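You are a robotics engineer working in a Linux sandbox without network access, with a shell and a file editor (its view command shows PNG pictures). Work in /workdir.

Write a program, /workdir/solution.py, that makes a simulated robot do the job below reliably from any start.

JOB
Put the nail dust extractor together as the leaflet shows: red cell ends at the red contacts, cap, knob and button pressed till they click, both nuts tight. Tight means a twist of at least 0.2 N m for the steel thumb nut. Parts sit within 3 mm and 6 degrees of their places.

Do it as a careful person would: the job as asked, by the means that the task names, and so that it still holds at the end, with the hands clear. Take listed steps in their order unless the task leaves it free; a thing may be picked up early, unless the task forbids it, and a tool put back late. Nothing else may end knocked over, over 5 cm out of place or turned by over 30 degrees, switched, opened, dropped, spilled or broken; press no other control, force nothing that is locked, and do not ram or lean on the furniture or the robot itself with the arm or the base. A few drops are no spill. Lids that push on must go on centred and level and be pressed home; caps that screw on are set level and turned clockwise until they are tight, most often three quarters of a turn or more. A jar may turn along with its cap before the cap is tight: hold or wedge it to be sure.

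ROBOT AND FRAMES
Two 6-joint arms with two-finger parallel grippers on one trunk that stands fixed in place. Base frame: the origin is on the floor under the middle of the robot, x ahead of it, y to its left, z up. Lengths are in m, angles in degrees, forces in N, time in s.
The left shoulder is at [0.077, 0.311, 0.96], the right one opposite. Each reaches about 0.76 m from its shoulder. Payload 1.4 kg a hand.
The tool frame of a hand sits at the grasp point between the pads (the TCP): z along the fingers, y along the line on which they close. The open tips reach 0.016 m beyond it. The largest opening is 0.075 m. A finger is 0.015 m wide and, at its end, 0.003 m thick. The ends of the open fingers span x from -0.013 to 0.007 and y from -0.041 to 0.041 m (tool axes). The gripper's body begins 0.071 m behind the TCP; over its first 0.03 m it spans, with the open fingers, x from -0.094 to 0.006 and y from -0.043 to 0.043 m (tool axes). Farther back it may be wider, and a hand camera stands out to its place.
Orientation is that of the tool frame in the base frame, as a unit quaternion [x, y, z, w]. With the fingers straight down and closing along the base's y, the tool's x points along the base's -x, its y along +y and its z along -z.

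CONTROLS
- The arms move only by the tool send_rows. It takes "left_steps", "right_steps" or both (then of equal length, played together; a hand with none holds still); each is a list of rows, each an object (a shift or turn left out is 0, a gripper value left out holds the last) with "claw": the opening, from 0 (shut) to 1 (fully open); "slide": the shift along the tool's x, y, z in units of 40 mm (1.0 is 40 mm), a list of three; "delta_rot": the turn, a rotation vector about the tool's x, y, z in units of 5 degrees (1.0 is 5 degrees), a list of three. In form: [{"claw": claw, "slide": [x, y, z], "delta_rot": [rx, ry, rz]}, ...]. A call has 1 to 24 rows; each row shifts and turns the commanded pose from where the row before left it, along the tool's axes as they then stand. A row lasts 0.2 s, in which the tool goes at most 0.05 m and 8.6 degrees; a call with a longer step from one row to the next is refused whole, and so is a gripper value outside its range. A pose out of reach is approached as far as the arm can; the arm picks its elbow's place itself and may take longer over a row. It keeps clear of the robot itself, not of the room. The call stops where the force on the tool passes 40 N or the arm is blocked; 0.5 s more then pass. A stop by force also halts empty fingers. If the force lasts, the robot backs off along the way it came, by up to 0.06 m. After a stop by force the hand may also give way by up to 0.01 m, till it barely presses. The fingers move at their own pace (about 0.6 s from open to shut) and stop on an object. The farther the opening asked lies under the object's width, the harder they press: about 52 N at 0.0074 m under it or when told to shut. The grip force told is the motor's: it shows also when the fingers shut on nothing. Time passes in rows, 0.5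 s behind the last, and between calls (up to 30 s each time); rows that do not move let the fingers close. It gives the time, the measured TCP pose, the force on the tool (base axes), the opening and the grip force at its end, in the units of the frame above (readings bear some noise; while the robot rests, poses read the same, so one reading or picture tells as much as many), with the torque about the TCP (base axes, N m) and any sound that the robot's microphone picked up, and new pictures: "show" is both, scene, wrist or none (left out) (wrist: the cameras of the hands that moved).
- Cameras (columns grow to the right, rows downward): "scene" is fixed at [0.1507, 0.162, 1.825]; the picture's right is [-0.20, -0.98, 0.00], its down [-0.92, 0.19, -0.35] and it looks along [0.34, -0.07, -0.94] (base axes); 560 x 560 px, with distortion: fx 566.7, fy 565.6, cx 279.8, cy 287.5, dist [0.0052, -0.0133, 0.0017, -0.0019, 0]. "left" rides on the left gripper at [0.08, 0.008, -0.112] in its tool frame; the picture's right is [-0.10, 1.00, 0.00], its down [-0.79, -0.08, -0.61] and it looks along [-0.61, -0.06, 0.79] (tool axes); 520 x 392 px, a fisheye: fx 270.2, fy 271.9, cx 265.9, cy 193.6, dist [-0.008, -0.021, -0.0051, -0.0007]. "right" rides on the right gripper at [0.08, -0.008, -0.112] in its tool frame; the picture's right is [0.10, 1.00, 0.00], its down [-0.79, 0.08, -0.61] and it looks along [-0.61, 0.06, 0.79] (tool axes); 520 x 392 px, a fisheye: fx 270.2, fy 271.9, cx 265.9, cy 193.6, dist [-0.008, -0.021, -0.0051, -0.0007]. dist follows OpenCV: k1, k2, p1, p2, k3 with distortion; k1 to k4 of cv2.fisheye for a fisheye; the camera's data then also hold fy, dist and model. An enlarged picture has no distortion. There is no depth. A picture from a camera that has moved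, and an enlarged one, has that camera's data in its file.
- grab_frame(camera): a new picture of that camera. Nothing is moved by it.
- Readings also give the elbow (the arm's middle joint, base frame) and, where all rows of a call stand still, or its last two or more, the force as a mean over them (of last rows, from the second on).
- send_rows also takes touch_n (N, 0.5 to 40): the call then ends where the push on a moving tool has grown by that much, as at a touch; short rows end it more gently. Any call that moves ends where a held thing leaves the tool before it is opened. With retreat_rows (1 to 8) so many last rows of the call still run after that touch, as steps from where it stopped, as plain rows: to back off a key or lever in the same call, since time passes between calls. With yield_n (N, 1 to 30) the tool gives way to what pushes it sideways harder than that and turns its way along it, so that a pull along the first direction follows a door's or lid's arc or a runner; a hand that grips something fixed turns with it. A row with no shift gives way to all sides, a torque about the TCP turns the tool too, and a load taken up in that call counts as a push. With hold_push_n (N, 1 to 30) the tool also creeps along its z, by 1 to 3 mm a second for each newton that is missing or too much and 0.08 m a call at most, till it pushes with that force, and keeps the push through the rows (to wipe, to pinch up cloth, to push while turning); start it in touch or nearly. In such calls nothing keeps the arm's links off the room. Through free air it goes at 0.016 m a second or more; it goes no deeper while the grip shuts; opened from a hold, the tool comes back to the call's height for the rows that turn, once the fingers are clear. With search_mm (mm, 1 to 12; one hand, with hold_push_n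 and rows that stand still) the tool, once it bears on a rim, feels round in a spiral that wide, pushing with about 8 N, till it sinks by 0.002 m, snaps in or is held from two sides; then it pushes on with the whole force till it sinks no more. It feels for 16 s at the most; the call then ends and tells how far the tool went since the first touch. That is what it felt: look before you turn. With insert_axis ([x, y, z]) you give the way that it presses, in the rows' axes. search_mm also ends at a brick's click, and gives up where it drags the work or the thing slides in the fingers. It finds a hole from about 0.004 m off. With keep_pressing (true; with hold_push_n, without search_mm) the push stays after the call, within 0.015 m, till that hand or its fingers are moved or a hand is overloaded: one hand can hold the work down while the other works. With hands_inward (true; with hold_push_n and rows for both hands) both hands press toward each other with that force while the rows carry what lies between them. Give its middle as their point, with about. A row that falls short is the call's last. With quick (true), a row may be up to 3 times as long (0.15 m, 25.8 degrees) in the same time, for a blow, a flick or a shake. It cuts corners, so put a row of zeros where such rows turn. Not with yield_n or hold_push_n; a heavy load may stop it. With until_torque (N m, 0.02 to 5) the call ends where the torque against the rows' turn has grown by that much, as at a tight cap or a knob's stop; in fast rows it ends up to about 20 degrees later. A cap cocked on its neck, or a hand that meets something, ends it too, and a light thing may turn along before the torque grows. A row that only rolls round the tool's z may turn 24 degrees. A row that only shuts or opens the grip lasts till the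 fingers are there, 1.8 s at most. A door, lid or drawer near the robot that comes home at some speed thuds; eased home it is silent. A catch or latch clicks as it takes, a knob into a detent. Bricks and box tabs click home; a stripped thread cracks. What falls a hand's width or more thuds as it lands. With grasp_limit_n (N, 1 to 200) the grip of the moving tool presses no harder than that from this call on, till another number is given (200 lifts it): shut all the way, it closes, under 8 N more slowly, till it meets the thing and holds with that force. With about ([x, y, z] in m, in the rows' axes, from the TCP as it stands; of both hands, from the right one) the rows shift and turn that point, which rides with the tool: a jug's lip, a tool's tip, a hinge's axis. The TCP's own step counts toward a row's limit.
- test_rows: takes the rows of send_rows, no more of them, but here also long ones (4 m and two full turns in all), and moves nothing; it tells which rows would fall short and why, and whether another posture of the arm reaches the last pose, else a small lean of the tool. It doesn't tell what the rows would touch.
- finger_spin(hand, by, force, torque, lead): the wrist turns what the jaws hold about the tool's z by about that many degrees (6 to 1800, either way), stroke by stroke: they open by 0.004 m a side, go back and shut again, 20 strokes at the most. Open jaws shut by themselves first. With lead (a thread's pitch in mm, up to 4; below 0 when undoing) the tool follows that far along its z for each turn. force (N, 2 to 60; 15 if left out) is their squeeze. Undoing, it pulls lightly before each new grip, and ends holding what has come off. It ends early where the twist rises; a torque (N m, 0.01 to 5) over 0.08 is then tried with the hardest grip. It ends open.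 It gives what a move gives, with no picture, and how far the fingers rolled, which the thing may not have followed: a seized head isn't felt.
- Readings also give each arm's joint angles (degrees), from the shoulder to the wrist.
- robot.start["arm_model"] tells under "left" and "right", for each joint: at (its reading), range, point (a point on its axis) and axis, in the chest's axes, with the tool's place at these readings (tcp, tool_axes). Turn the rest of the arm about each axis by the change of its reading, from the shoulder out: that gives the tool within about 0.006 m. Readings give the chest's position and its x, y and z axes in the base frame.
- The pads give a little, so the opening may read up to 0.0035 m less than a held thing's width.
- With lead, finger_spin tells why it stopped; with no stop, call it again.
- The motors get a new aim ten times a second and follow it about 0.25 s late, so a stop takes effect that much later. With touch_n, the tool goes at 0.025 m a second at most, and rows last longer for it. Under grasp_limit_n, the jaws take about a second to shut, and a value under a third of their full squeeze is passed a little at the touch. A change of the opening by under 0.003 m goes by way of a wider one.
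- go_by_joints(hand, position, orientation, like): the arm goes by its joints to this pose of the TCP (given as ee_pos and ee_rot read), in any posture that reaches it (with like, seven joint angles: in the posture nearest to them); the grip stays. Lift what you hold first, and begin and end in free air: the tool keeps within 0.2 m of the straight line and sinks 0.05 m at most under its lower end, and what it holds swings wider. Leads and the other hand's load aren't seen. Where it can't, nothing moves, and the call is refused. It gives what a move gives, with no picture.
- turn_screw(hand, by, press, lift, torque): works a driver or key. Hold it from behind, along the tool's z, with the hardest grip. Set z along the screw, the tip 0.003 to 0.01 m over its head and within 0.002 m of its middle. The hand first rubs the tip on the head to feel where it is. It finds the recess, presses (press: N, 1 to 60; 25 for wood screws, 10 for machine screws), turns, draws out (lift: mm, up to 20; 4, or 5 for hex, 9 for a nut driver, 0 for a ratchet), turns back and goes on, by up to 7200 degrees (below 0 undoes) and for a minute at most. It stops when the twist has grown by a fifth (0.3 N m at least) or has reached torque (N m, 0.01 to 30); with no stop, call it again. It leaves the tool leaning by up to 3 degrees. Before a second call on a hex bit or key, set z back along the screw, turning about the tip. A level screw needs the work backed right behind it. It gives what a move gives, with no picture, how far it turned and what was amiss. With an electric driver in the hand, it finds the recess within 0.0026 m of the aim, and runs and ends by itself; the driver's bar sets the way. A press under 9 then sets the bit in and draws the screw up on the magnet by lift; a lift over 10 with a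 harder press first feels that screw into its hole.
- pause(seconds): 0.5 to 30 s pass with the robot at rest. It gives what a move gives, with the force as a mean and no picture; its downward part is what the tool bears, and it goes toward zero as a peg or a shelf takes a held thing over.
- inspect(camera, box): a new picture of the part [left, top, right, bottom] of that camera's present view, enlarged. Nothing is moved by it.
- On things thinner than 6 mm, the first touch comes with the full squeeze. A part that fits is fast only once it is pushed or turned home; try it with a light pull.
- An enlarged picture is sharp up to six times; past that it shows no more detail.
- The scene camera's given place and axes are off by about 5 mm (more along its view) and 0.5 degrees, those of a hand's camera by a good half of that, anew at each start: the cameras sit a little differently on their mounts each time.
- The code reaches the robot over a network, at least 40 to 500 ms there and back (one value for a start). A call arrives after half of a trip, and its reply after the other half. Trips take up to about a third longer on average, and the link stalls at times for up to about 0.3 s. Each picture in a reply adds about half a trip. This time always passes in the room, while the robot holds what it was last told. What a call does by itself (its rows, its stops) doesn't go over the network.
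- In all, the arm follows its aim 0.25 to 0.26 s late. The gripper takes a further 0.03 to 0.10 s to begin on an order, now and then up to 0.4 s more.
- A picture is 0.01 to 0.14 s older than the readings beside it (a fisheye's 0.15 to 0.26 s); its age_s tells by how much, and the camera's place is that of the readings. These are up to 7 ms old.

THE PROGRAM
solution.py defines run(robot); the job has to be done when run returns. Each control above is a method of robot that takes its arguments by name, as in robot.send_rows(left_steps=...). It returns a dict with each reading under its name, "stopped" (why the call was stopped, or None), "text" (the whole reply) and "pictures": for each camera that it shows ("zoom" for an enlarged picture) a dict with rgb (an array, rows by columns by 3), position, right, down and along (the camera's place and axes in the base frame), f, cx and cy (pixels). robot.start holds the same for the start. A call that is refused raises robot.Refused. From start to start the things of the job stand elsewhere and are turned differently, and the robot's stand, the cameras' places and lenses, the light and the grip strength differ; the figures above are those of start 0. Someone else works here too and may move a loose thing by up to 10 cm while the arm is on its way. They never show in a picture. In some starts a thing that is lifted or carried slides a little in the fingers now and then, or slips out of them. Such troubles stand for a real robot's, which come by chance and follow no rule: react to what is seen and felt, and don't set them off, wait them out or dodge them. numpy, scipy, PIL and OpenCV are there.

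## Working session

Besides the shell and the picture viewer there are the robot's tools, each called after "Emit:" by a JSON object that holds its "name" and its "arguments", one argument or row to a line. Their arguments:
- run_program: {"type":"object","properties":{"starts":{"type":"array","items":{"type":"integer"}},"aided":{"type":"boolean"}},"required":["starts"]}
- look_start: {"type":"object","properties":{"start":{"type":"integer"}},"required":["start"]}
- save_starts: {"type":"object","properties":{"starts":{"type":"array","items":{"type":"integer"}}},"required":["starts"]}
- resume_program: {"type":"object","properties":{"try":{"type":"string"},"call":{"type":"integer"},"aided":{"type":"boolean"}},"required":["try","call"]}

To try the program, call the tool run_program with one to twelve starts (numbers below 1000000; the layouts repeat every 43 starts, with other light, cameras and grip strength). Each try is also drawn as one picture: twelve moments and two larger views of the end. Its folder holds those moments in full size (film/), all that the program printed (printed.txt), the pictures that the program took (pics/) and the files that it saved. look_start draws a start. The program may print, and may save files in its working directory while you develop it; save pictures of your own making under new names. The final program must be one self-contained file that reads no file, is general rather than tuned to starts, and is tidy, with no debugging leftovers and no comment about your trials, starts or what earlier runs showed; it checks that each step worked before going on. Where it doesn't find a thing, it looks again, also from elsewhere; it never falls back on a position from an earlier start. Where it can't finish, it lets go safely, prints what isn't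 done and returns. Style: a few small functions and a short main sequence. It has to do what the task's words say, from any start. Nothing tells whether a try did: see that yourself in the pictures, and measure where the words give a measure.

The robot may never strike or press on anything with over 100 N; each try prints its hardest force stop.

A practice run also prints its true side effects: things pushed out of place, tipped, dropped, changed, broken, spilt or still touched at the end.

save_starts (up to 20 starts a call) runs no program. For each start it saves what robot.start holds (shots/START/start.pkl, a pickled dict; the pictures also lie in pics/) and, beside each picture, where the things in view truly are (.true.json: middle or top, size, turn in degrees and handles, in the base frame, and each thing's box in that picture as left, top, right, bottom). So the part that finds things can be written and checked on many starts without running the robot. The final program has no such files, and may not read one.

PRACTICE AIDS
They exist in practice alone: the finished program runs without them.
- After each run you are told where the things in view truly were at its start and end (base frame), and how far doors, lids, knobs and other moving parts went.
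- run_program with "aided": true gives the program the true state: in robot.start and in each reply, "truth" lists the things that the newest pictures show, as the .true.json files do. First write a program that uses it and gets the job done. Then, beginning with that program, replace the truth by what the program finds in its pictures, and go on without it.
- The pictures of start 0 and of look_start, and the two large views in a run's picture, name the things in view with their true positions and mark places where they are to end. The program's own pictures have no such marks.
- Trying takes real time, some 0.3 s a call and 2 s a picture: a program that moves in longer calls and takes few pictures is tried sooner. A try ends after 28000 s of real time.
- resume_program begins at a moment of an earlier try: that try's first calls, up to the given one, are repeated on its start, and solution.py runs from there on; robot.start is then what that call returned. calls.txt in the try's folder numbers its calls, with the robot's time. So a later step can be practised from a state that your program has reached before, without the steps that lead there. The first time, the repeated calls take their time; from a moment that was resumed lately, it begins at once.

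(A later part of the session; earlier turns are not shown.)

View /tmp/m0.png

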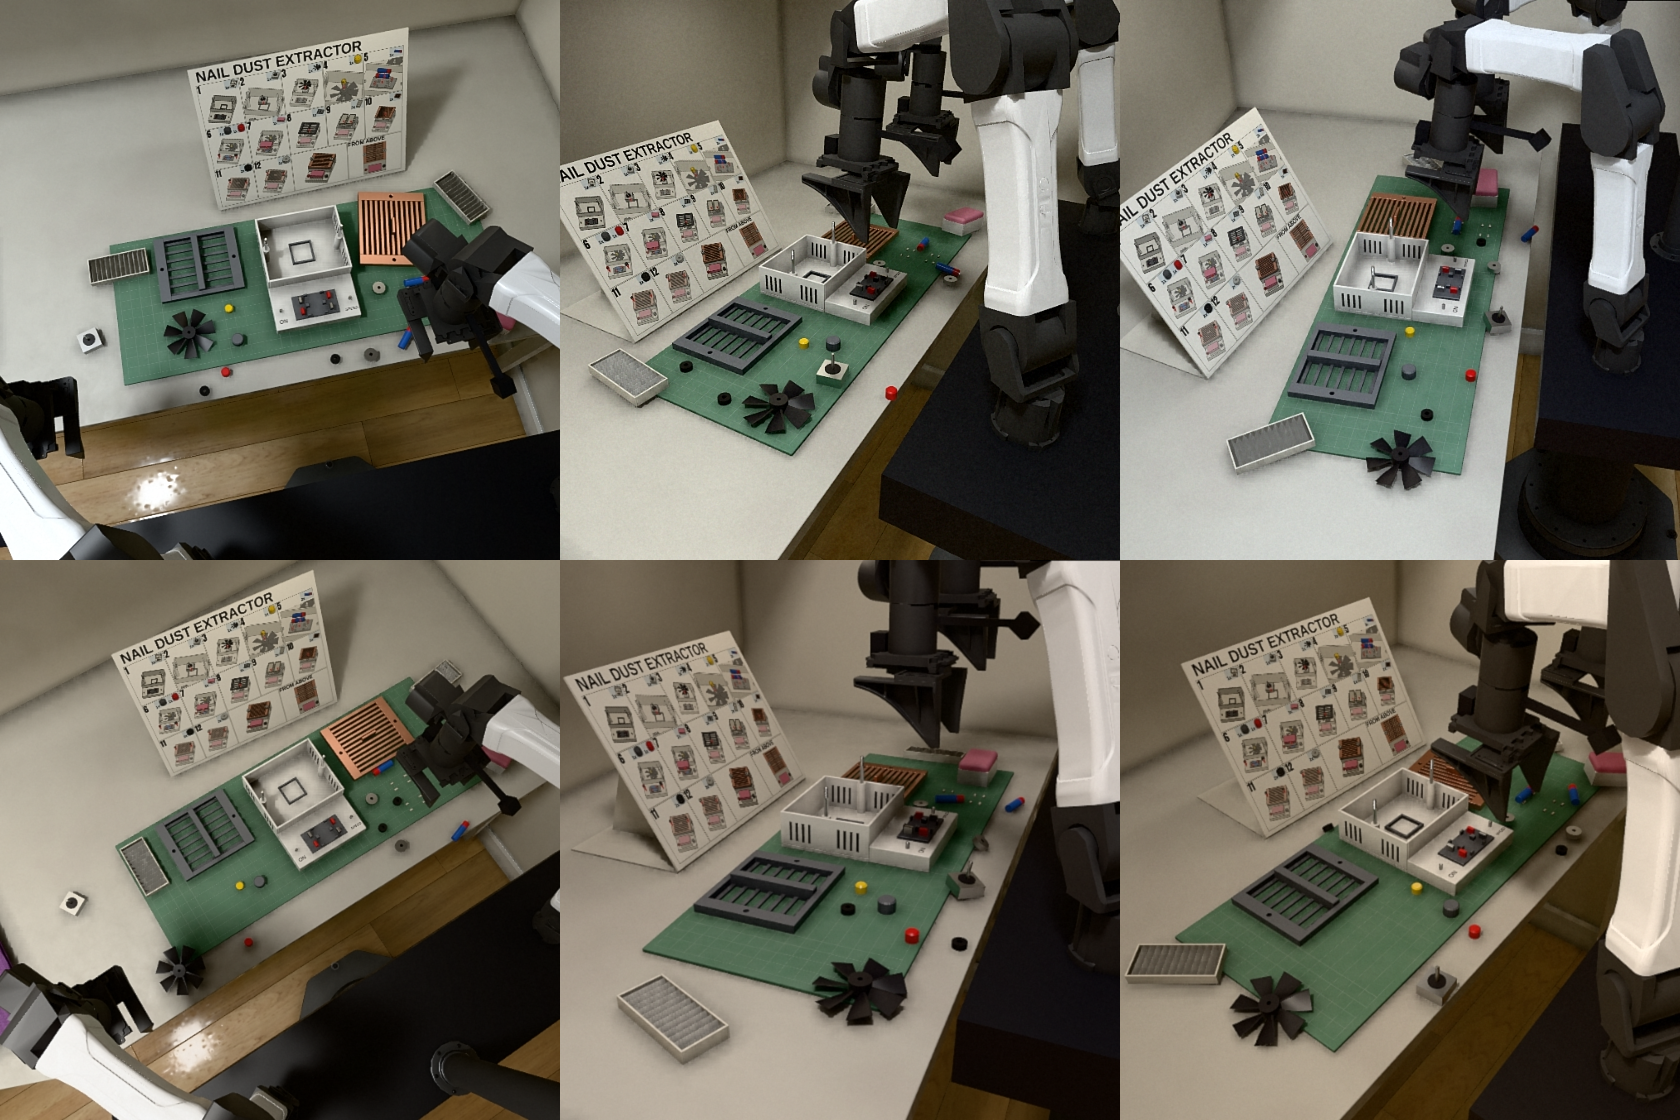

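View /tmp/m1.png

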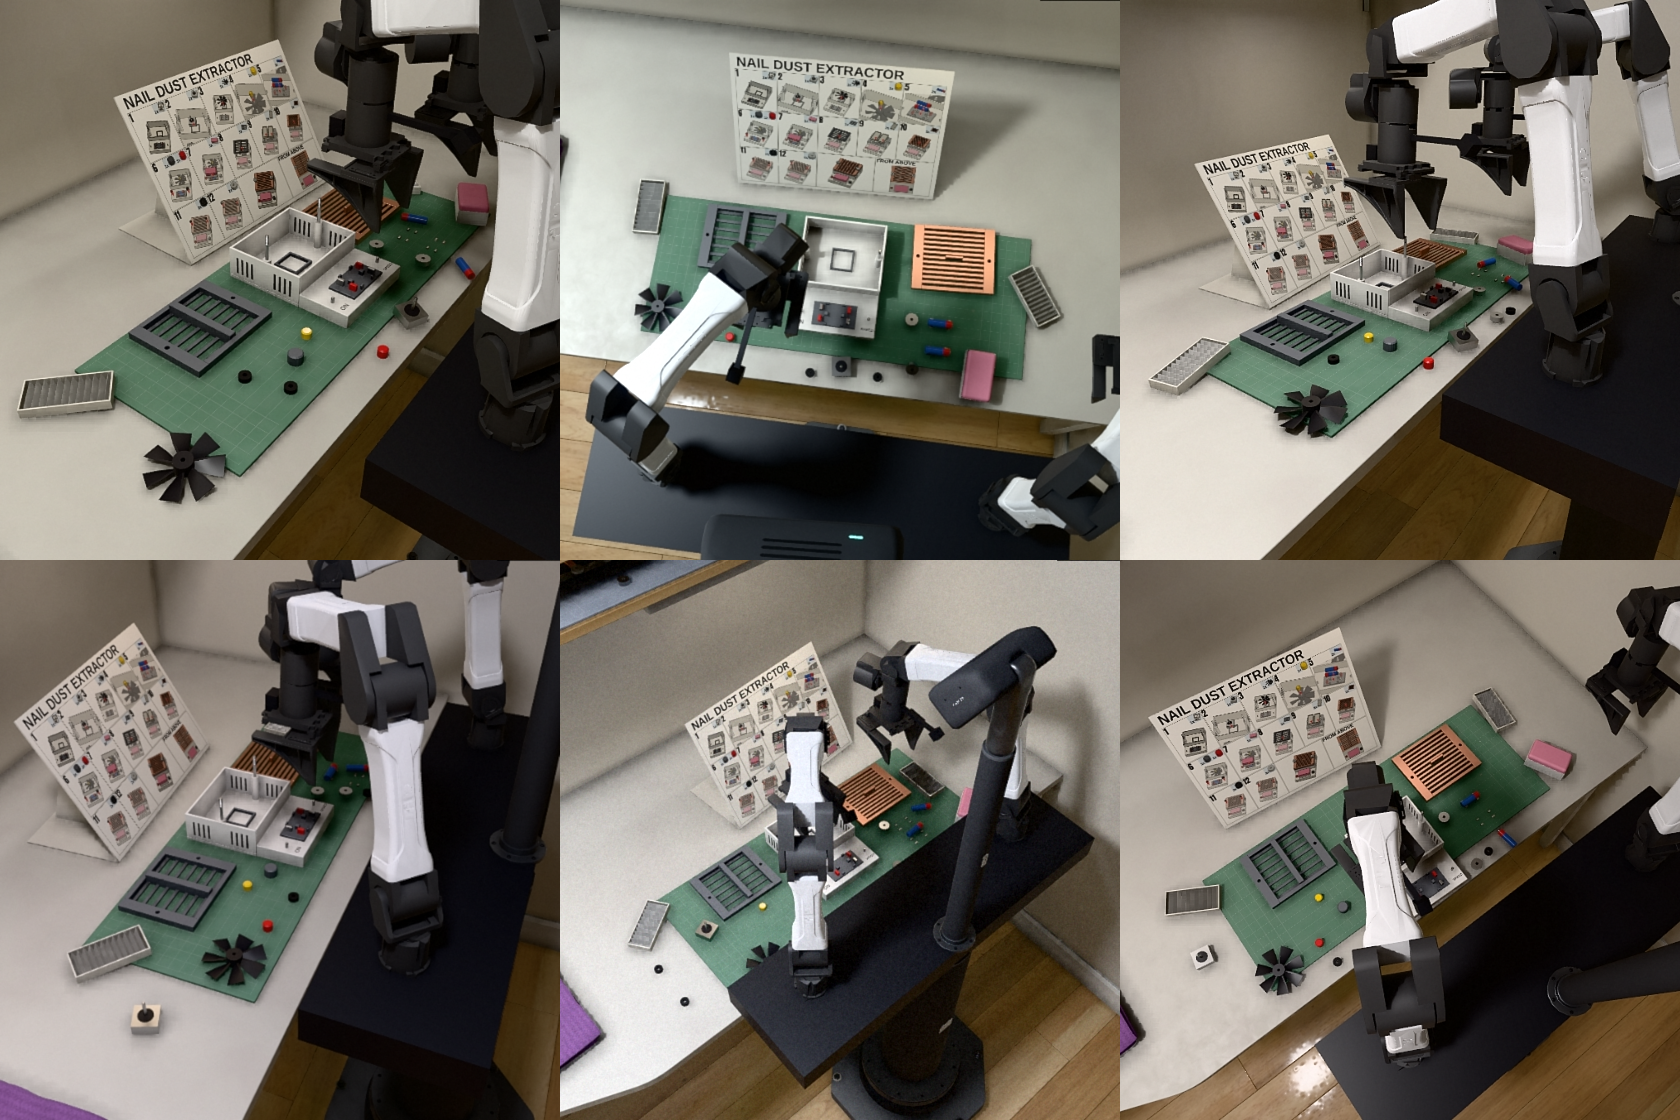

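```bash
cd /workdir; cat > lay2.py <<'EOF'
import json,pickle,numpy as np,cv2,sys,collections
D=collections.defaultdict(list)
ims=[]
for s in range(20):
    T={}
    for c in ('scene','left','right'):
        for t in json.load(open(f'shots/{s}/pics/000_{c}.true.json'))['things']:
            T.setdefault((t['name'],tuple(t['centre'])),t)
    h=[t for t in T.values() if 'hous' in t['name']][0]
    for t in T.values():
        D[t['name']].append((s,*t['centre'],t['centre'][0]-h['centre'][0],t['centre'][1]-h['centre'][1],t['yaw'],t['tilt'],*t['size']))
    st=pickle.load(open(f'shots/{s}/start.pkl','rb'))
    ims.append(st['pictures']['scene']['rgb'])
    print(s,st['left_ee_pos'],st['right_ee_pos'], round(st['pictures']['scene']['f']),st['pictures']['scene']['rgb'].shape, st['pictures']['left']['f'],st['pictures']['left']['cx'],st['pictures']['right']['f'],st['pictures']['right']['model'])
np.set_printoptions(precision=3,suppress=True,linewidth=200)
for k,v in D.items():
    v=np.array(v)
    print(k,len(v),'min',v.min(0)[1:],'\n      max',v.max(0)[1:], 'tilts',sorted(v[:,7][v[:,7]>0]))
m=np.vstack([np.hstack([cv2.resize(x,(420,420),interpolation=cv2.INTER_AREA) for x in ims[12+i*4:12+i*4+4]]) for i in range(2)])
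cv2.imwrite(f'/tmp/m0.png',m[:,:,::-1])
EOF
python3 lay2.py
```

```text
0 [0.2629, 0.4613, 0.9964] [0.305, -0.1322, 0.9713] 567 (560, 560, 3) 270.2 265.9 270.2 fisheye
1 [0.314, 0.126, 0.9708] [0.3429, -0.195, 0.9704] 539 (560, 560, 3) 270.2 265.9 270.2 fisheye
2 [0.3011, 0.1489, 1.0054] [0.267, -0.0615, 1.0083] 763 (560, 560, 3) 270.2 265.9 270.2 fisheye
3 [0.2814, 0.4305, 1.0116] [0.3586, -0.2421, 0.9711] 558 (560, 560, 3) 270.2 265.9 270.2 fisheye
4 [0.2731, 0.0369, 0.9736] [0.2784, -0.1834, 1.0174] 711 (560, 560, 3) 270.2 265.9 270.2 fisheye
5 [0.3132, 0.1215, 0.9706] [0.3044, -0.1327, 0.9705] 669 (560, 560, 3) 270.2 265.9 270.2 fisheye
6 [0.3034, 0.1463, 0.9705] [0.2658, -0.0729, 0.9709] 663 (560, 560, 3) 270.2 265.9 270.2 fisheye
7 [0.3025, 0.1424, 1.0109] [0.2611, -0.4606, 0.9906] 723 (560, 560, 3) 270.2 265.9 270.2 fisheye
8 [0.3328, 0.2212, 0.971] [0.3194, -0.1007, 0.9717] 534 (560, 560, 3) 270.2 265.9 270.2 fisheye
9 [0.2704, 0.0505, 0.9718] [0.299, -0.1477, 0.9706] 763 (560, 560, 3) 270.2 265.9 270.2 fisheye
10 [0.2525, 0.1114, 1.0223] [0.3395, -0.202, 0.9707] 763 (560, 560, 3) 270.2 265.9 270.2 fisheye
11 [0.2958, 0.1522, 0.9719] [0.2784, -0.4346, 0.9684] 504 (560, 560, 3) 270.2 265.9 270.2 fisheye
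12 [0.229, 0.4946, 0.9681] [0.2823, -0.4219, 0.9693] 506 (560, 560, 3) 270.2 265.9 270.2 fisheye
13 [0.3104, 0.1175, 0.9946] [0.2975, -0.15, 1.024] 665 (560, 560, 3) 270.2 265.9 270.2 fisheye
14 [0.3043, 0.1361, 0.9708] [0.316, -0.1129, 0.9709] 598 (560, 560, 3) 270.2 265.9 270.2 fisheye
15 [0.3103, 0.1175, 0.9723] [0.3126, -0.1308, 0.9755] 688 (560, 560, 3) 270.2 265.9 270.2 fisheye
16 [0.2829, 0.4326, 0.9684] [0.3275, -0.2209, 0.9701] 556 (560, 560, 3) 270.2 265.9 270.2 fisheye
17 [0.261, 0.4577, 0.9692] [0.3139, -0.1112, 0.9722] 520 (560, 560, 3) 270.2 265.9 270.2 fisheye
18 [0.2723, 0.0378, 0.9733] [0.3447, -0.2451, 0.9704] 633 (560, 560, 3) 270.2 265.9 270.2 fisheye
19 [0.3171, 0.1029, 0.9718] [0.2926, -0.1623, 1.0038] 746 (560, 560, 3) 270.2 265.9 270.2 fisheye
extractor housing 20 min [  0.363  -0.08    0.798   0.      0.    -92.      0.      0.168   0.23    0.104] 
      max [ 0.563  0.12   0.798  0.     0.    85.     0.     0.168  0.23   0.104] tilts []
fan motor 20 min [   0.226    0.006    0.763   -0.194   -0.027 -175.       0.       0.038    0.038    0.046] 
      max [  0.607   0.578   0.769   0.089   0.52  122.     10.      0.038   0.038   0.046] tilts [np.float64(8.0), np.float64(8.0), np.float64(9.0), np.float64(10.0), np.float64(10.0), np.float64(10.0)]
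fan wheel 20 min [   0.202    0.273    0.749   -0.161    0.253 -177.       0.       0.1      0.102    0.018] 
      max [  0.481   0.523   0.755  -0.032   0.453 166.      9.      0.1     0.102   0.018] tilts [np.float64(4.0), np.float64(5.0), np.float64(5.0), np.float64(9.0), np.float64(9.0), np.float64(9.0), np.float64(9.0)]
battery cell 40 min [   0.203   -0.318    0.747   -0.223   -0.284 -175.       0.       0.05     0.014    0.014] 
      max [  0.515  -0.095   0.753   0.033  -0.155 139.    142.      0.05    0.014   0.014] tilts [np.float64(2.0), np.float64(9.0), np.float64(9.0), np.float64(10.0), np.float64(10.0), np.float64(11.0), np.float64(67.0), np.float64(68.0), np.float64(142.0)]
wrist rest 20 min [   0.218   -0.499    0.761   -0.162   -0.469 -153.       0.       0.096    0.056    0.042] 
      max [  0.668  -0.243   0.767   0.148  -0.297 178.      7.      0.096   0.056   0.042] tilts [np.float64(4.0), np.float64(5.0), np.float64(5.0), np.float64(5.0), np.float64(5.0), np.float64(5.0), np.float64(6.0), np.float64(6.0), np.float64(7.0), np.float64(7.0)]
filter frame 20 min [  0.426   0.133   0.756   0.051   0.207 -91.      0.      0.168   0.14    0.02 ] 
      max [  0.626   0.333   0.756   0.159   0.214 -89.      0.      0.168   0.14    0.02 ] tilts []
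pleated filter 40 min [   0.372   -0.512    0.748    0.009   -0.443 -178.       0.       0.054    0.119    0.016] 
      max [  0.69    0.542   0.754   0.209   0.482 174.      8.      0.054   0.119   0.016] tilts [np.float64(3.0), np.float64(3.0), np.float64(3.0), np.float64(3.0), np.float64(3.0), np.float64(3.0), np.float64(3.0), np.float64(3.0), np.float64(3.0), np.float64(4.0), np.float64(4.0), np.float64(4.0), np.float64(4.0), np.float64(5.0), np.float64(5.0), np.float64(5.0), np.float64(5.0), np.float64(5.0), np.float64(5.0), np.float64(5.0), np.float64(5.0), np.float64(6.0), np.float64(6.0), np.float64(7.0), np.float64(7.0), np.float64(8.0)]
copper grille 20 min [   0.426   -0.293    0.758    0.045   -0.229 -168.       0.       0.168    0.14     0.025] 
      max [ 0.625 -0.072  0.758  0.159 -0.184 89.     0.     0.168  0.14   0.025] tilts []
rubber washer 40 min [   0.217   -0.24     0.744   -0.205   -0.182 -173.       0.       0.019    0.019    0.008] 
      max [  0.662   0.496   0.75    0.149   0.476 179.     34.      0.019   0.019   0.008] tilts [np.float64(19.0), np.float64(19.0), np.float64(34.0)]
yellow fan cap 20 min [   0.329    0.077    0.752   -0.075    0.107 -179.       0.       0.016    0.016    0.012] 
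      max [  0.518   0.288   0.752   0.049   0.207 179.      0.      0.016   0.016   0.012] tilts []
speed knob 20 min [   0.282    0.089    0.754   -0.129    0.114 -177.       0.       0.024    0.024    0.017] 
      max [  0.494   0.284   0.754  -0.001   0.222 156.      0.      0.024   0.024   0.017] tilts []
power button 20 min [   0.184    0.037    0.747   -0.221   -0.044 -173.       0.       0.017    0.017    0.014] 
      max [  0.394   0.327   0.753  -0.034   0.257 177.     26.      0.017   0.017   0.014] tilts [np.float64(26.0)]
steel thumb nut 20 min [   0.321   -0.227    0.752   -0.114   -0.168 -125.       0.       0.026    0.026    0.013] 
      max [  0.5    -0.031   0.752   0.033  -0.113 180.      0.      0.026   0.026   0.013] tilts []
```

View /tmp/m0.png

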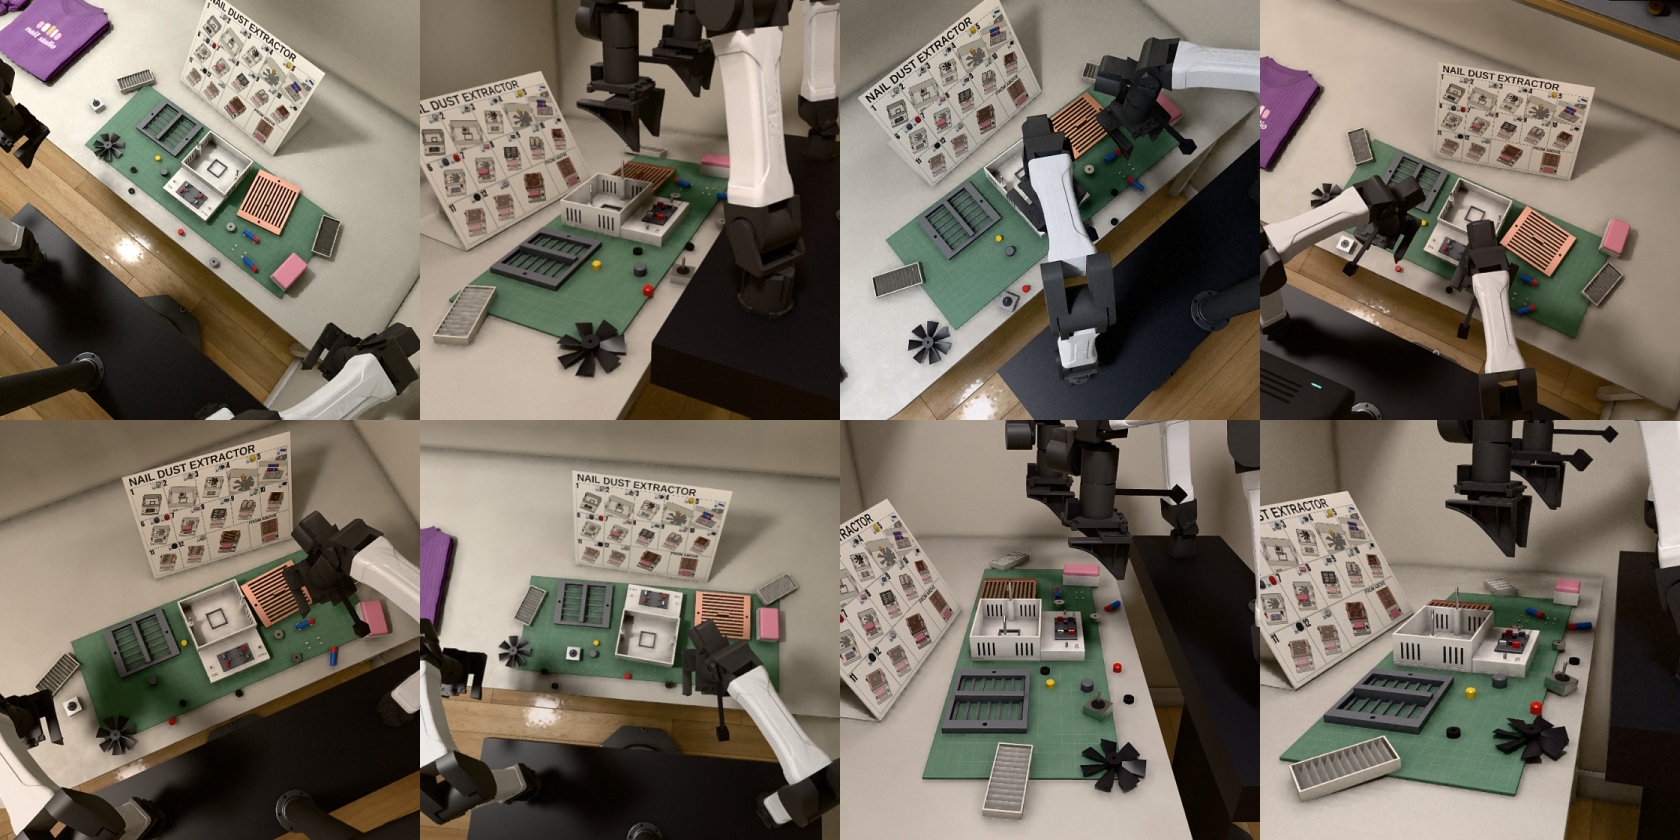

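```bash
cd /workdir; mkdir -p dev
cat > solution.py <<'EOF'
import numpy as np, time, os, pickle
from scipy.spatial.transform import Rotation as Rot
np.set_printoptions(precision=4,suppress=True,linewidth=200)
def pose(r,h):
    return np.array(r[h+'_ee_pos']),Rot.from_quat(r[h+'_ee_rot']).as_matrix()
def show(tag,r,h):
    p,R=pose(r,h)
    print(tag,r['time_s'],p,np.degrees(Rot.from_matrix(R@np.diag([-1,1,-1])).as_rotvec()).round(2),r[h+'_joint angles'],r[h+'_contact_force'],r[h+'_moment'],r['stopped'])
def run(robot):
    t0=time.time()
    print(os.getcwd(),os.cpu_count())
    h='left'
    r=robot.start; show('start',r,h)
    for i in range(2):
        r=robot.send_rows(left_steps=[{}]); show('zero',r,h)
    print(r['text'])
    r=robot.send_rows(left_steps=[{'slide':[-.5,-.6,.3]}]*8); show('move',r,h)
    r=robot.pause(seconds=1); show('pause',r,h)
    r=robot.send_rows(left_steps=[{}]); show('zero',r,h)
    for ax in range(3):
        for sgn in (1,-1):
            for i in range(7):
                s=[0,0,0]; s[ax]=sgn*0.05
                r=robot.send_rows(left_steps=[{'slide':s}]); show(f'ax{ax} {sgn}',r,h)
    print('wall',time.time()-t0)
    r=robot.grab_frame(camera='left')
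    print(r['text'])
    print('wall',time.time()-t0)
    for box in ([0,0,520,392],[165,120,365,270],[200,150,330,280]):
        r=robot.inspect(camera='left',box=box)
        print(r['text'],{k:(v if k!='rgb' else v.shape) for k,v in r['pictures']['zoom'].items()},list(r))
    print('wall',time.time()-t0)
    r=robot.send_rows(left_steps=[{'claw':0}]); print(r['text'])
    r=robot.inspect(camera='left',box=[165,120,365,270])
    print(robot.test_rows(left_steps=[{'slide':[-5,-4,2]}])['text'])
    r=robot.go_by_joints(hand='left',position=[.45,.2,.92],orientation=[0,1,0,0]); print(r['text'])
    r=robot.send_rows(left_steps=[{}]); show('zero',r,h)
    print('wall',time.time()-t0)
EOF
```

```text
(no output)
```

Emit:
{"name": "run_program", "arguments": {
  "starts": [0]
}}

```text
start 0: the program ran to its end; ended at 45 s after 56 calls; force stops 0; side effects: none; picture: runs/003_start0/film.png
truly, at the start (base frame, m): extractor housing middle [0.563, 0.02, 0.798], turned -90.0 degrees; fan motor middle [0.507, 0.464, 0.763], turned 16.0 degrees; fan wheel middle [0.481, 0.273, 0.755], turned -85.0 degrees; battery cell middle [0.5, -0.195, 0.753], turned -90.0 degrees; battery cell middle [0.392, -0.144, 0.75], turned -42.0 degrees; wrist rest middle [0.409, -0.317, 0.767], turned 50.0 degrees; filter frame middle [0.626, 0.233, 0.756], turned -90.0 degrees; pleated filter middle [0.651, 0.393, 0.754], turned -178.0 degrees; pleated filter middle [0.668, -0.342, 0.754], turned -66.0 degrees; copper grille middle [0.625, -0.178, 0.758], turned -13.0 degrees; rubber washer middle [0.367, 0.261, 0.744], turned -148.0 degrees; rubber washer middle [0.378, 0.003, 0.744], turned -142.0 degrees; yellow fan cap middle [0.518, 0.188, 0.752],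 turned 90.0 degrees; speed knob middle [0.451, 0.182, 0.754], turned -73.0 degrees; power button middle [0.394, 0.216, 0.747], turned 108.0 degrees; steel thumb nut middle [0.5, -0.115, 0.752], turned 90.0 degrees
truly, at the end (base frame, m): extractor housing middle [0.563, 0.02, 0.798], turned -90.0 degrees; fan motor middle [0.507, 0.464, 0.763], turned 16.0 degrees; fan wheel middle [0.481, 0.273, 0.755], turned -85.0 degrees; battery cell middle [0.5, -0.195, 0.753], turned -90.0 degrees; battery cell middle [0.392, -0.144, 0.75], turned -42.0 degrees; wrist rest middle [0.409, -0.317, 0.767], turned 50.0 degrees; filter frame middle [0.626, 0.233, 0.756], turned -90.0 degrees; pleated filter middle [0.651, 0.393, 0.754], turned -178.0 degrees; pleated filter middle [0.668, -0.342, 0.754], turned -66.0 degrees; copper grille middle [0.625, -0.178, 0.758], turned -13.0 degrees; rubber washer middle [0.367, 0.261, 0.744], turned -148.0 degrees; rubber washer middle [0.378, 0.003, 0.744], turned -142.0 degrees; yellow fan cap middle [0.518, 0.188, 0.752], turned 90.0 degrees; speed knob middle [0.451, 0.182, 0.754], turned -73.0 degrees; power button middle [0.394, 0.216, 0.747], turned 108.0 degrees; steel thumb nut middle [0.5, -0.115, 0.752], turned 90.0 degrees
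6099]), 'along': array([ 0.6071, -0.059 , -0.7924]), 'f': 649.0, 'cx': 262.4, 'cy': 255.9, 'age_s': 0.188, 'rgb': (520, 520, 3)} ['stopped', 'text', '2.40 times; it has an f, cx and cy of its own', 'pictures']
3.78 times; it has an f, cx and cy of its own {'position': array([0.3437, 0.2821, 1.0114]), 'right': array([ 0.0905,  0.9959, -0.0048]), 'down': array([ 0.7894, -0.0688,  0.61  ]), 'along': array([ 0.6072, -0.059 , -0.7924]), 'f': 1021.0, 'cx': 263.4, 'cy': 172.4, 'age_s': 0.169, 'rgb': (520, 520, 3)} ['stopped', 'text', '3.78 times; it has an f, cx and cy of its own', 'pictures']
wall 43.10527467727661
time_s: 42.9
left_ee_pos: [0.425, 0.2738, 0.8996]
left_ee_rot: [-0.004, 1.0, -0.003, -0.002]
left_contact_force: [-6.1, 1.4, -1.9]
left_mean force: [-7.33, 1.06, -1.54]
left_moment: [0.02, -0.08, -0.06]
left_grip_width: 0.0
left_grasp_force: 40.1
left_joint angles: [3.5, 32.5, 0.0, 81.1, 66.6, 89.7, 3.9]
left_elbow: [0.221, 0.2901, 1.1831]
right_ee_pos: [0.3051, -0.1321, 0.9713]
right_ee_rot: [-0.007, 1.0, 0.011, 0.002]
right_contact_force: [-0.1, -0.2, 0.0]
right_mean force: [0.11, -0.27, 0.11]
right_moment: [0.02, 0.02, 0.0]
right_grip_width: 0.075
right_grasp_force: 0.1
right_joint angles: [29.7, 12.9, 0.0, 92.2, 74.1, 89.0, 28.9]
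right_elbow: [0.128, -0.2607, 1.2171]
left joints allow a turn about the tool's z of: [120.0, -110.0]
chest position: [-0.0, -0.0002, 0.96]
chest axes: [[1.0, 0.0, 0.0], [0.0, 1.0, 0.0], [0.0, 0.0, 1.0]]
left hand would fall short: row 1 (row 1: joint 4 at its end (1 is at the shoulder); short by 0.142 m and 0.0 degrees; no clear posture reaches the last pose from here)
time_s: 44.2
left_ee_pos: [0.455, 0.195, 0.9266]
left_ee_rot: [0.018, 1.0, -0.009, 0.024]
left_contact_force: [-12.2, 1.9, -3.4]
left_moment: [-0.05, -0.1, -0.1]
left_grip_width: 0.0
left_grasp_force: 40.2
left_joint angles: [13.5, 39.2, 0.0, 63.6, 74.2, 89.6, 11.4]
left_elbow: [0.2418, 0.256, 1.164]
right_ee_pos: [0.3051, -0.1322, 0.9713]
right_ee_rot: [-0.007, 1.0, 0.011, 0.002]
right_contact_force: [0.1, 0.0, 0.4]
right_moment: [0.02, 0.01, 0.04]
right_grip_width: 0.075
right_grasp_force: 0.0
right_joint angles: [29.7, 12.9, 0.0, 92.2, 74.1, 89.0, 28.9]
right_elbow: [0.128, -0.2607, 1.2171]
chest position: [-0.0, -0.0002, 0.96]
chest axes: [[1.0, 0.0, 0.0], [0.0, 1.0, 0.0], [0.0, 0.0, 1.0]]
zero 45.0 [0.4495 0.1958 0.9254] [-0.69 -1.26 -1.26] [13.5, 39.5, 0.0, 63.5, 75.5, 89.6, 12.2] [-10.8, 1.7, -3.7] [-0.09, -0.11, -0.06] None
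wall 46.723231077194214
```

```bash
cd /workdir; ls runs; cat runs/*/printed.txt | tail -n +37 | cut -c1-420 | grep -v "^right_\|^chest"
```

```text
002_start0
003_start0
left_contact_force: [-0.1, -0.5, 0.4]
left_mean force: [0.37, 0.22, -0.15]
left_moment: [-0.03, 0.01, -0.02]
left_grip_width: 0.075
left_grasp_force: 0.0
left_joint angles: [-33.0, 6.0, 0.0, 94.7, 80.2, 90.5, -32.0]
left_elbow: [0.1, 0.3259, 1.223]
left joints allow a turn about the tool's z of: [80.0, -160.0]
move 4.0 [0.4163 0.274  0.902 ] [-0.23  1.83 -0.34] [3.6, 32.0, 0.0, 81.6, 68.2, 89.7, 3.2] [-9.5, 0.9, -1.3] [0.05, 0.09, -0.07] None
pause 5.6 [0.4169 0.2733 0.9022] [-0.23  1.72  0.11] [3.7, 32.1, 0.0, 81.4, 68.2, 89.7, 3.8] [-10.2, 0.3, -0.8] [0.01, 0.06, -0.08] None
zero 6.4 [0.417  0.2733 0.9023] [-0.23  1.6   0.23] [3.7, 32.1, 0.0, 81.4, 68.2, 89.7, 3.8] [-9.7, 0.8, -2.2] [-0.03, 0.05, -0.08] None
ax0 1 7.2 [0.4171 0.2732 0.9023] [-0.23  1.6   0.23] [3.7, 32.1, 0.0, 81.4, 68.1, 89.7, 3.8] [-4.8, 0.3, -0.3] [-0.01, 0.09, -0.08] None
ax0 1 8.1 [0.4171 0.2728 0.9024] [-0.23  1.6   0.23] [3.7, 32.0, 0.0, 81.4, 68.1, 89.7, 3.9] [-0.4, 0.5, 1.8] [0.02, 0.09, -0.09] None
ax0 1 8.9 [0.418  0.2728 0.9021] [-0.23  1.38  0.23] [3.7, 32.0, 0.0, 81.5, 67.9, 89.7, 3.9] [4.9, 0.1, 2.3] [0.0, 0.17, -0.09] None
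ax0 1 9.7 [0.4151 0.2729 0.8987] [-0.23  1.83  0.23] [3.7, 32.0, 0.0, 82.4, 67.5, 89.7, 3.9] [5.1, -0.2, 1.7] [-0.02, 0.12, -0.11] None
ax0 1 10.5 [0.4128 0.273  0.8961] [-0.23  2.29  0.23] [3.8, 32.0, 0.0, 83.1, 67.2, 89.7, 4.0] [7.2, -0.6, 1.2] [-0.02, 0.12, -0.08] None
ax0 1 11.3 [0.4118 0.2728 0.8955] [-0.11  2.52  0.34] [3.7, 31.9, 0.0, 83.4, 67.1, 89.7, 4.0] [7.9, -0.4, 1.1] [0.05, 0.11, -0.12] None
ax0 1 12.2 [0.4087 0.273  0.8926] [-0.11  2.98  0.34] [3.8, 31.9, 0.0, 84.2, 66.9, 89.7, 4.1] [8.7, -0.2, 0.4] [-0.01, 0.11, -0.11] None
ax0 -1 13.0 [0.4083 0.2733 0.8922] [-0.11  2.98  0.34] [3.7, 31.9, 0.0, 84.3, 66.8, 89.7, 4.1] [5.3, 0.7, -0.5] [0.04, 0.09, -0.1] None
ax0 -1 13.8 [0.4083 0.2733 0.8922] [-0.11  3.09  0.34] [3.7, 31.9, 0.0, 84.3, 66.8, 89.7, 4.1] [0.8, 0.4, -1.5] [-0.05, 0.06, -0.08] None
ax0 -1 14.6 [0.4083 0.2732 0.8922] [-0.11  3.09  0.34] [3.8, 31.9, 0.0, 84.2, 66.9, 89.7, 4.1] [-4.7, 0.9, -2.4] [0.03, 0.05, -0.1] None
ax0 -1 15.4 [0.4111 0.2731 0.8939] [-0.11  2.64  0.34] [3.7, 32.0, 0.0, 83.7, 66.9, 89.7, 4.1] [-4.8, 0.2, -2.3] [-0.02, 0.0, -0.08] None
ax0 -1 16.2 [0.4146 0.2726 0.8963] [-0.23  1.95  0.34] [3.8, 32.0, 0.0, 83.0, 66.9, 89.7, 4.1] [-6.6, 1.1, -1.3] [0.01, -0.01, -0.06] None
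ax0 -1 17.1 [0.4191 0.2726 0.8991] [-0.23  1.03  0.46] [3.7, 32.0, 0.0, 82.0, 66.9, 89.7, 4.1] [-8.1, 0.7, -2.2] [-0.01, -0.01, -0.05] None
ax0 -1 17.9 [0.4211 0.2727 0.9006] [-0.34  0.57  0.46] [3.7, 32.0, 0.0, 81.6, 66.9, 89.7, 4.1] [-9.2, 2.0, -1.1] [-0.04, -0.07, -0.07] None
ax1 1 18.7 [0.4225 0.2735 0.9014] [-0.34  0.34  0.46] [3.5, 32.1, 0.0, 81.3, 67.0, 89.7, 4.0] [-10.4, 0.7, -1.4] [-0.04, -0.06, -0.04] None
ax1 1 19.5 [0.4227 0.274  0.9014] [-0.34  0.34  0.46] [3.5, 32.1, 0.0, 81.3, 66.9, 89.7, 4.0] [-7.4, -0.5, -1.0] [-0.02, -0.04, 0.0] None
ax1 1 20.3 [0.4227 0.2752 0.9016] [-0.34  0.46  0.69] [3.3, 32.1, 0.0, 81.3, 67.0, 89.7, 4.0] [-8.7, -0.6, -1.7] [0.02, -0.08, 0.03] None
ax1 1 21.1 [0.4231 0.277  0.9014] [-0.34  0.34  1.03] [3.0, 32.1, 0.0, 81.3, 66.9, 89.7, 4.0] [-8.0, -1.1, -1.7] [-0.03, -0.01, 0.03] None
ax1 1 21.9 [0.4233 0.2788 0.9015] [-0.34  0.34  1.26] [2.7, 32.1, 0.0, 81.3, 66.9, 89.7, 3.9] [-7.3, -1.1, -1.7] [-0.03, -0.04, 0.05] None
ax1 1 22.8 [0.4234 0.2806 0.9017] [-0.34  0.34  1.38] [2.5, 32.1, 0.0, 81.3, 66.9, 89.7, 3.9] [-7.1, -0.9, -1.5] [-0.02, -0.01, 0.1] None
ax1 1 23.6 [0.4235 0.2821 0.9015] [-0.34  0.34  1.38] [2.2, 32.1, 0.0, 81.3, 66.9, 89.7, 3.7] [-7.6, -0.7, -0.2] [-0.02, -0.05, 0.07] None
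ax1 -1 24.4 [0.4236 0.2821 0.9015] [-0.34  0.34  1.38] [2.2, 32.1, 0.0, 81.3, 66.9, 89.7, 3.6] [-6.0, 0.6, -0.7] [-0.03, -0.05, 0.05] None
ax1 -1 25.2 [0.4235 0.2815 0.9018] [-0.34  0.34  1.26] [2.3, 32.1, 0.0, 81.2, 66.9, 89.7, 3.6] [-7.3, 0.3, -1.1] [-0.06, -0.03, 0.05] None
ax1 -1 26.0 [0.4236 0.2806 0.9016] [-0.34  0.34  1.15] [2.5, 32.1, 0.0, 81.2, 66.9, 89.7, 3.6] [-7.9, 0.6, -0.7] [0.0, -0.05, -0.02] None
ax1 -1 26.9 [0.4237 0.2802 0.9016] [-0.34  0.34  1.15] [2.5, 32.1, 0.0, 81.2, 66.9, 89.7, 3.7] [-6.7, 1.8, -1.9] [0.02, -0.04, 0.01] None
ax1 -1 27.7 [0.4233 0.2784 0.9016] [-0.34  0.34  0.92] [2.8, 32.1, 0.0, 81.2, 67.0, 89.7, 3.7] [-9.0, 1.2, -1.4] [-0.02, -0.04, -0.04] None
ax1 -1 28.6 [0.4235 0.2764 0.9016] [-0.34  0.23  0.57] [3.1, 32.2, 0.0, 81.2, 67.0, 89.7, 3.7] [-8.3, 1.6, -1.1] [-0.02, -0.06, -0.09] None
ax1 -1 29.4 [0.4236 0.275  0.9015] [-0.34  0.23  0.46] [3.3, 32.2, 0.0, 81.1, 67.0, 89.7, 3.8] [-8.4, 2.1, -1.3] [-0.05, -0.05, -0.06] None
ax2 1 30.2 [0.4239 0.2747 0.9014] [-0.34  0.23  0.46] [3.4, 32.2, 0.0, 81.1, 66.9, 89.7, 3.9] [-4.9, 0.7, 0.2] [-0.01, 0.02, -0.09] None
ax2 1 31.0 [0.424  0.2745 0.9013] [-0.34  0.23  0.46] [3.4, 32.2, 0.0, 81.1, 66.9, 89.7, 3.9] [-4.5, 0.9, 1.1] [-0.02, -0.03, -0.06] None
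ax2 1 31.9 [0.4238 0.2747 0.9012] [-0.34  0.23  0.46] [3.4, 32.2, 0.0, 81.1, 66.8, 89.7, 3.9] [-4.0, 0.3, 0.6] [0.0, 0.01, -0.13] None
ax2 1 32.7 [0.4238 0.2747 0.9007] [-0.34  0.23  0.46] [3.4, 32.3, 0.0, 81.2, 66.8, 89.7, 3.9] [-2.2, 1.0, 2.3] [0.01, 0.09, -0.07] None
ax2 1 33.5 [0.4249 0.2742 0.9   ] [-0.34  0.11  0.46] [3.4, 32.4, 0.0, 81.2, 66.5, 89.7, 3.9] [-1.3, 1.2, 3.1] [0.0, 0.14, -0.1] None
ax2 1 34.3 [0.4262 0.2741 0.8988] [-0.34 -0.23  0.46] [3.4, 32.4, 0.0, 81.3, 66.1, 89.7, 3.9] [-0.9, 1.0, 3.4] [0.02, 0.12, -0.1] None
ax2 1 35.1 [0.4252 0.2742 0.8964] [-0.34 -0.11  0.46] [3.4, 32.5, 0.0, 81.8, 65.7, 89.7, 3.9] [-1.0, 0.9, 4.7] [0.02, 0.13, -0.13] None
ax2 -1 35.9 [0.4255 0.2742 0.8963] [-0.34 -0.11  0.46] [3.4, 32.5, 0.0, 81.8, 65.6, 89.7, 3.9] [-2.5, 0.5, 2.2] [-0.02, 0.05, -0.09] None
ax2 -1 36.8 [0.4254 0.2741 0.8963] [-0.34 -0.11  0.46] [3.4, 32.5, 0.0, 81.8, 65.6, 89.7, 3.9] [-3.4, 1.1, 1.1] [0.03, 0.04, -0.08] None
ax2 -1 37.6 [0.4253 0.274  0.8963] [-0.34 -0.11  0.46] [3.5, 32.5, 0.0, 81.8, 65.6, 89.7, 3.9] [-4.4, 1.5, 0.9] [-0.01, 0.01, -0.07] None
ax2 -1 38.4 [0.4251 0.2741 0.8964] [-0.34  0.    0.46] [3.5, 32.5, 0.0, 81.8, 65.7, 89.7, 3.9] [-5.8, 1.9, 0.0] [-0.01, -0.05, -0.12] None
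ax2 -1 39.2 [0.4248 0.2741 0.8965] [-0.34  0.    0.46] [3.5, 32.5, 0.0, 81.8, 65.8, 89.7, 3.9] [-5.6, 0.8, -1.2] [0.01, -0.11, -0.06] None
ax2 -1 40.0 [0.4246 0.2741 0.8968] [-0.34  0.11  0.46] [3.5, 32.5, 0.0, 81.7, 65.9, 89.7, 3.9] [-8.7, 2.1, -1.3] [-0.01, -0.1, -0.06] None
ax2 -1 40.8 [0.4245 0.274  0.8981] [-0.34  0.23  0.46] [3.5, 32.5, 0.0, 81.4, 66.3, 89.7, 3.9] [-7.6, 1.4, -2.4] [0.0, -0.13, -0.06] None
wall 38.20768117904663
taken
wall 39.5859158039093
0.45 times; it has an f, cx and cy of its own {'position': array([0.3437, 0.2821, 1.0114]), 'right': array([ 0.0905,  0.9959, -0.0048]), 'down': array([ 0.7894, -0.0688,  0.61  ]), 'along': array([ 0.6071, -0.059 , -0.7924]), 'f': 121.2, 'cx': 259.8, 'cy': 259.8, 'age_s': 0.185, 'rgb': (520, 520, 3)} ['stopped', 'text', '0.45 times; it has an f, cx and cy of its own', 'pictures']
2.40 times; it has an f, cx and cy of its own {'position': array([0.3437, 0.2821, 1.0114]), 'right': array([ 0.0905,  0.9959, -0.0048]), 'down': array([ 0.7895, -0.0688,  0.6099]), 'along': array([ 0.6071, -0.059 , -0.7924]), 'f': 649.0, 'cx': 262.4, 'cy': 255.9, 'age_s': 0.188, 'rgb': (520, 520, 3)} ['stopped', 'text', '2.40 times; it has an f, cx and cy of its own', 'pictures']
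3.78 times; it has an f, cx and cy of its own {'position': array([0.3437, 0.2821, 1.0114]), 'right': array([ 0.0905,  0.9959, -0.0048]), 'down': array([ 0.7894, -0.0688,  0.61  ]), 'along': array([ 0.6072, -0.059 , -0.7924]), 'f': 1021.0, 'cx': 263.4, 'cy': 172.4, 'age_s': 0.169, 'rgb': (520, 520, 3)} ['stopped', 'text', '3.78 times; it has an f, cx and cy of its own', 'pictures']
wall 43.10527467727661
time_s: 42.9
left_ee_pos: [0.425, 0.2738, 0.8996]
left_ee_rot: [-0.004, 1.0, -0.003, -0.002]
left_contact_force: [-6.1, 1.4, -1.9]
left_mean force: [-7.33, 1.06, -1.54]
left_moment: [0.02, -0.08, -0.06]
left_grip_width: 0.0
left_grasp_force: 40.1
left_joint angles: [3.5, 32.5, 0.0, 81.1, 66.6, 89.7, 3.9]
left_elbow: [0.221, 0.2901, 1.1831]
left joints allow a turn about the tool's z of: [120.0, -110.0]
left hand would fall short: row 1 (row 1: joint 4 at its end (1 is at the shoulder); short by 0.142 m and 0.0 degrees; no clear posture reaches the last pose from here)
time_s: 44.2
left_ee_pos: [0.455, 0.195, 0.9266]
left_ee_rot: [0.018, 1.0, -0.009, 0.024]
left_contact_force: [-12.2, 1.9, -3.4]
left_moment: [-0.05, -0.1, -0.1]
left_grip_width: 0.0
left_grasp_force: 40.2
left_joint angles: [13.5, 39.2, 0.0, 63.6, 74.2, 89.6, 11.4]
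left_elbow: [0.2418, 0.256, 1.164]
zero 45.0 [0.4495 0.1958 0.9254] [-0.69 -1.26 -1.26] [13.5, 39.5, 0.0, 63.5, 75.5, 89.6, 12.2] [-10.8, 1.7, -3.7] [-0.09, -0.11, -0.06] None
wall 46.723231077194214
```

```bash
cd /workdir; ls runs/003_start0/pics; cat > dev/mont.py <<'EOF'
import sys,cv2,numpy as np
def mont(ims,cols,out,size=None,labels=None):
    ims=[cv2.imread(i) if isinstance(i,str) else i for i in ims]
    if size: ims=[cv2.resize(i,None,fx=size/max(i.shape[:2]),fy=size/max(i.shape[:2]),interpolation=cv2.INTER_AREA if size<max(i.shape[:2]) else cv2.INTER_CUBIC) for i in ims]
    H=max(i.shape[0] for i in ims);W=max(i.shape[1] for i in ims)
    rows=(len(ims)+cols-1)//cols
    m=np.zeros((rows*H,cols*W,3),np.uint8)
    for k,i in enumerate(ims):
        m[k//cols*H:k//cols*H+i.shape[0],k%cols*W:k%cols*W+i.shape[1]]=i
        if labels: cv2.putText(m,str(labels[k]),(k%cols*W+4,k//cols*H+16),0,.5,(0,255,255),1)
    cv2.imwrite(out,m)
if __name__=='__main__':
    import os
    mont(sys.argv[3:],int(sys.argv[1]),'/tmp/m.png',int(sys.argv[2]) or None,[os.path.basename(f)[:-4] for f in sys.argv[3:]])
EOF
python3 dev/mont.py 3 0 runs/003_start0/pics/0[1-9]*.png runs/003_start0/pics/00[1-9]*.png 2>/dev/null || python3 dev/mont.py 3 0 $(ls runs/003_start0/pics/*.png | grep -v 000_)
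```

```text
000_left.json
000_left.png
000_right.json
000_right.png
000_scene.json
000_scene.png
055_left.json
055_left.png
056_zoom.json
056_zoom.png
057_zoom.json
057_zoom.png
058_zoom.json
058_zoom.png
060_zoom.json
060_zoom.png
```

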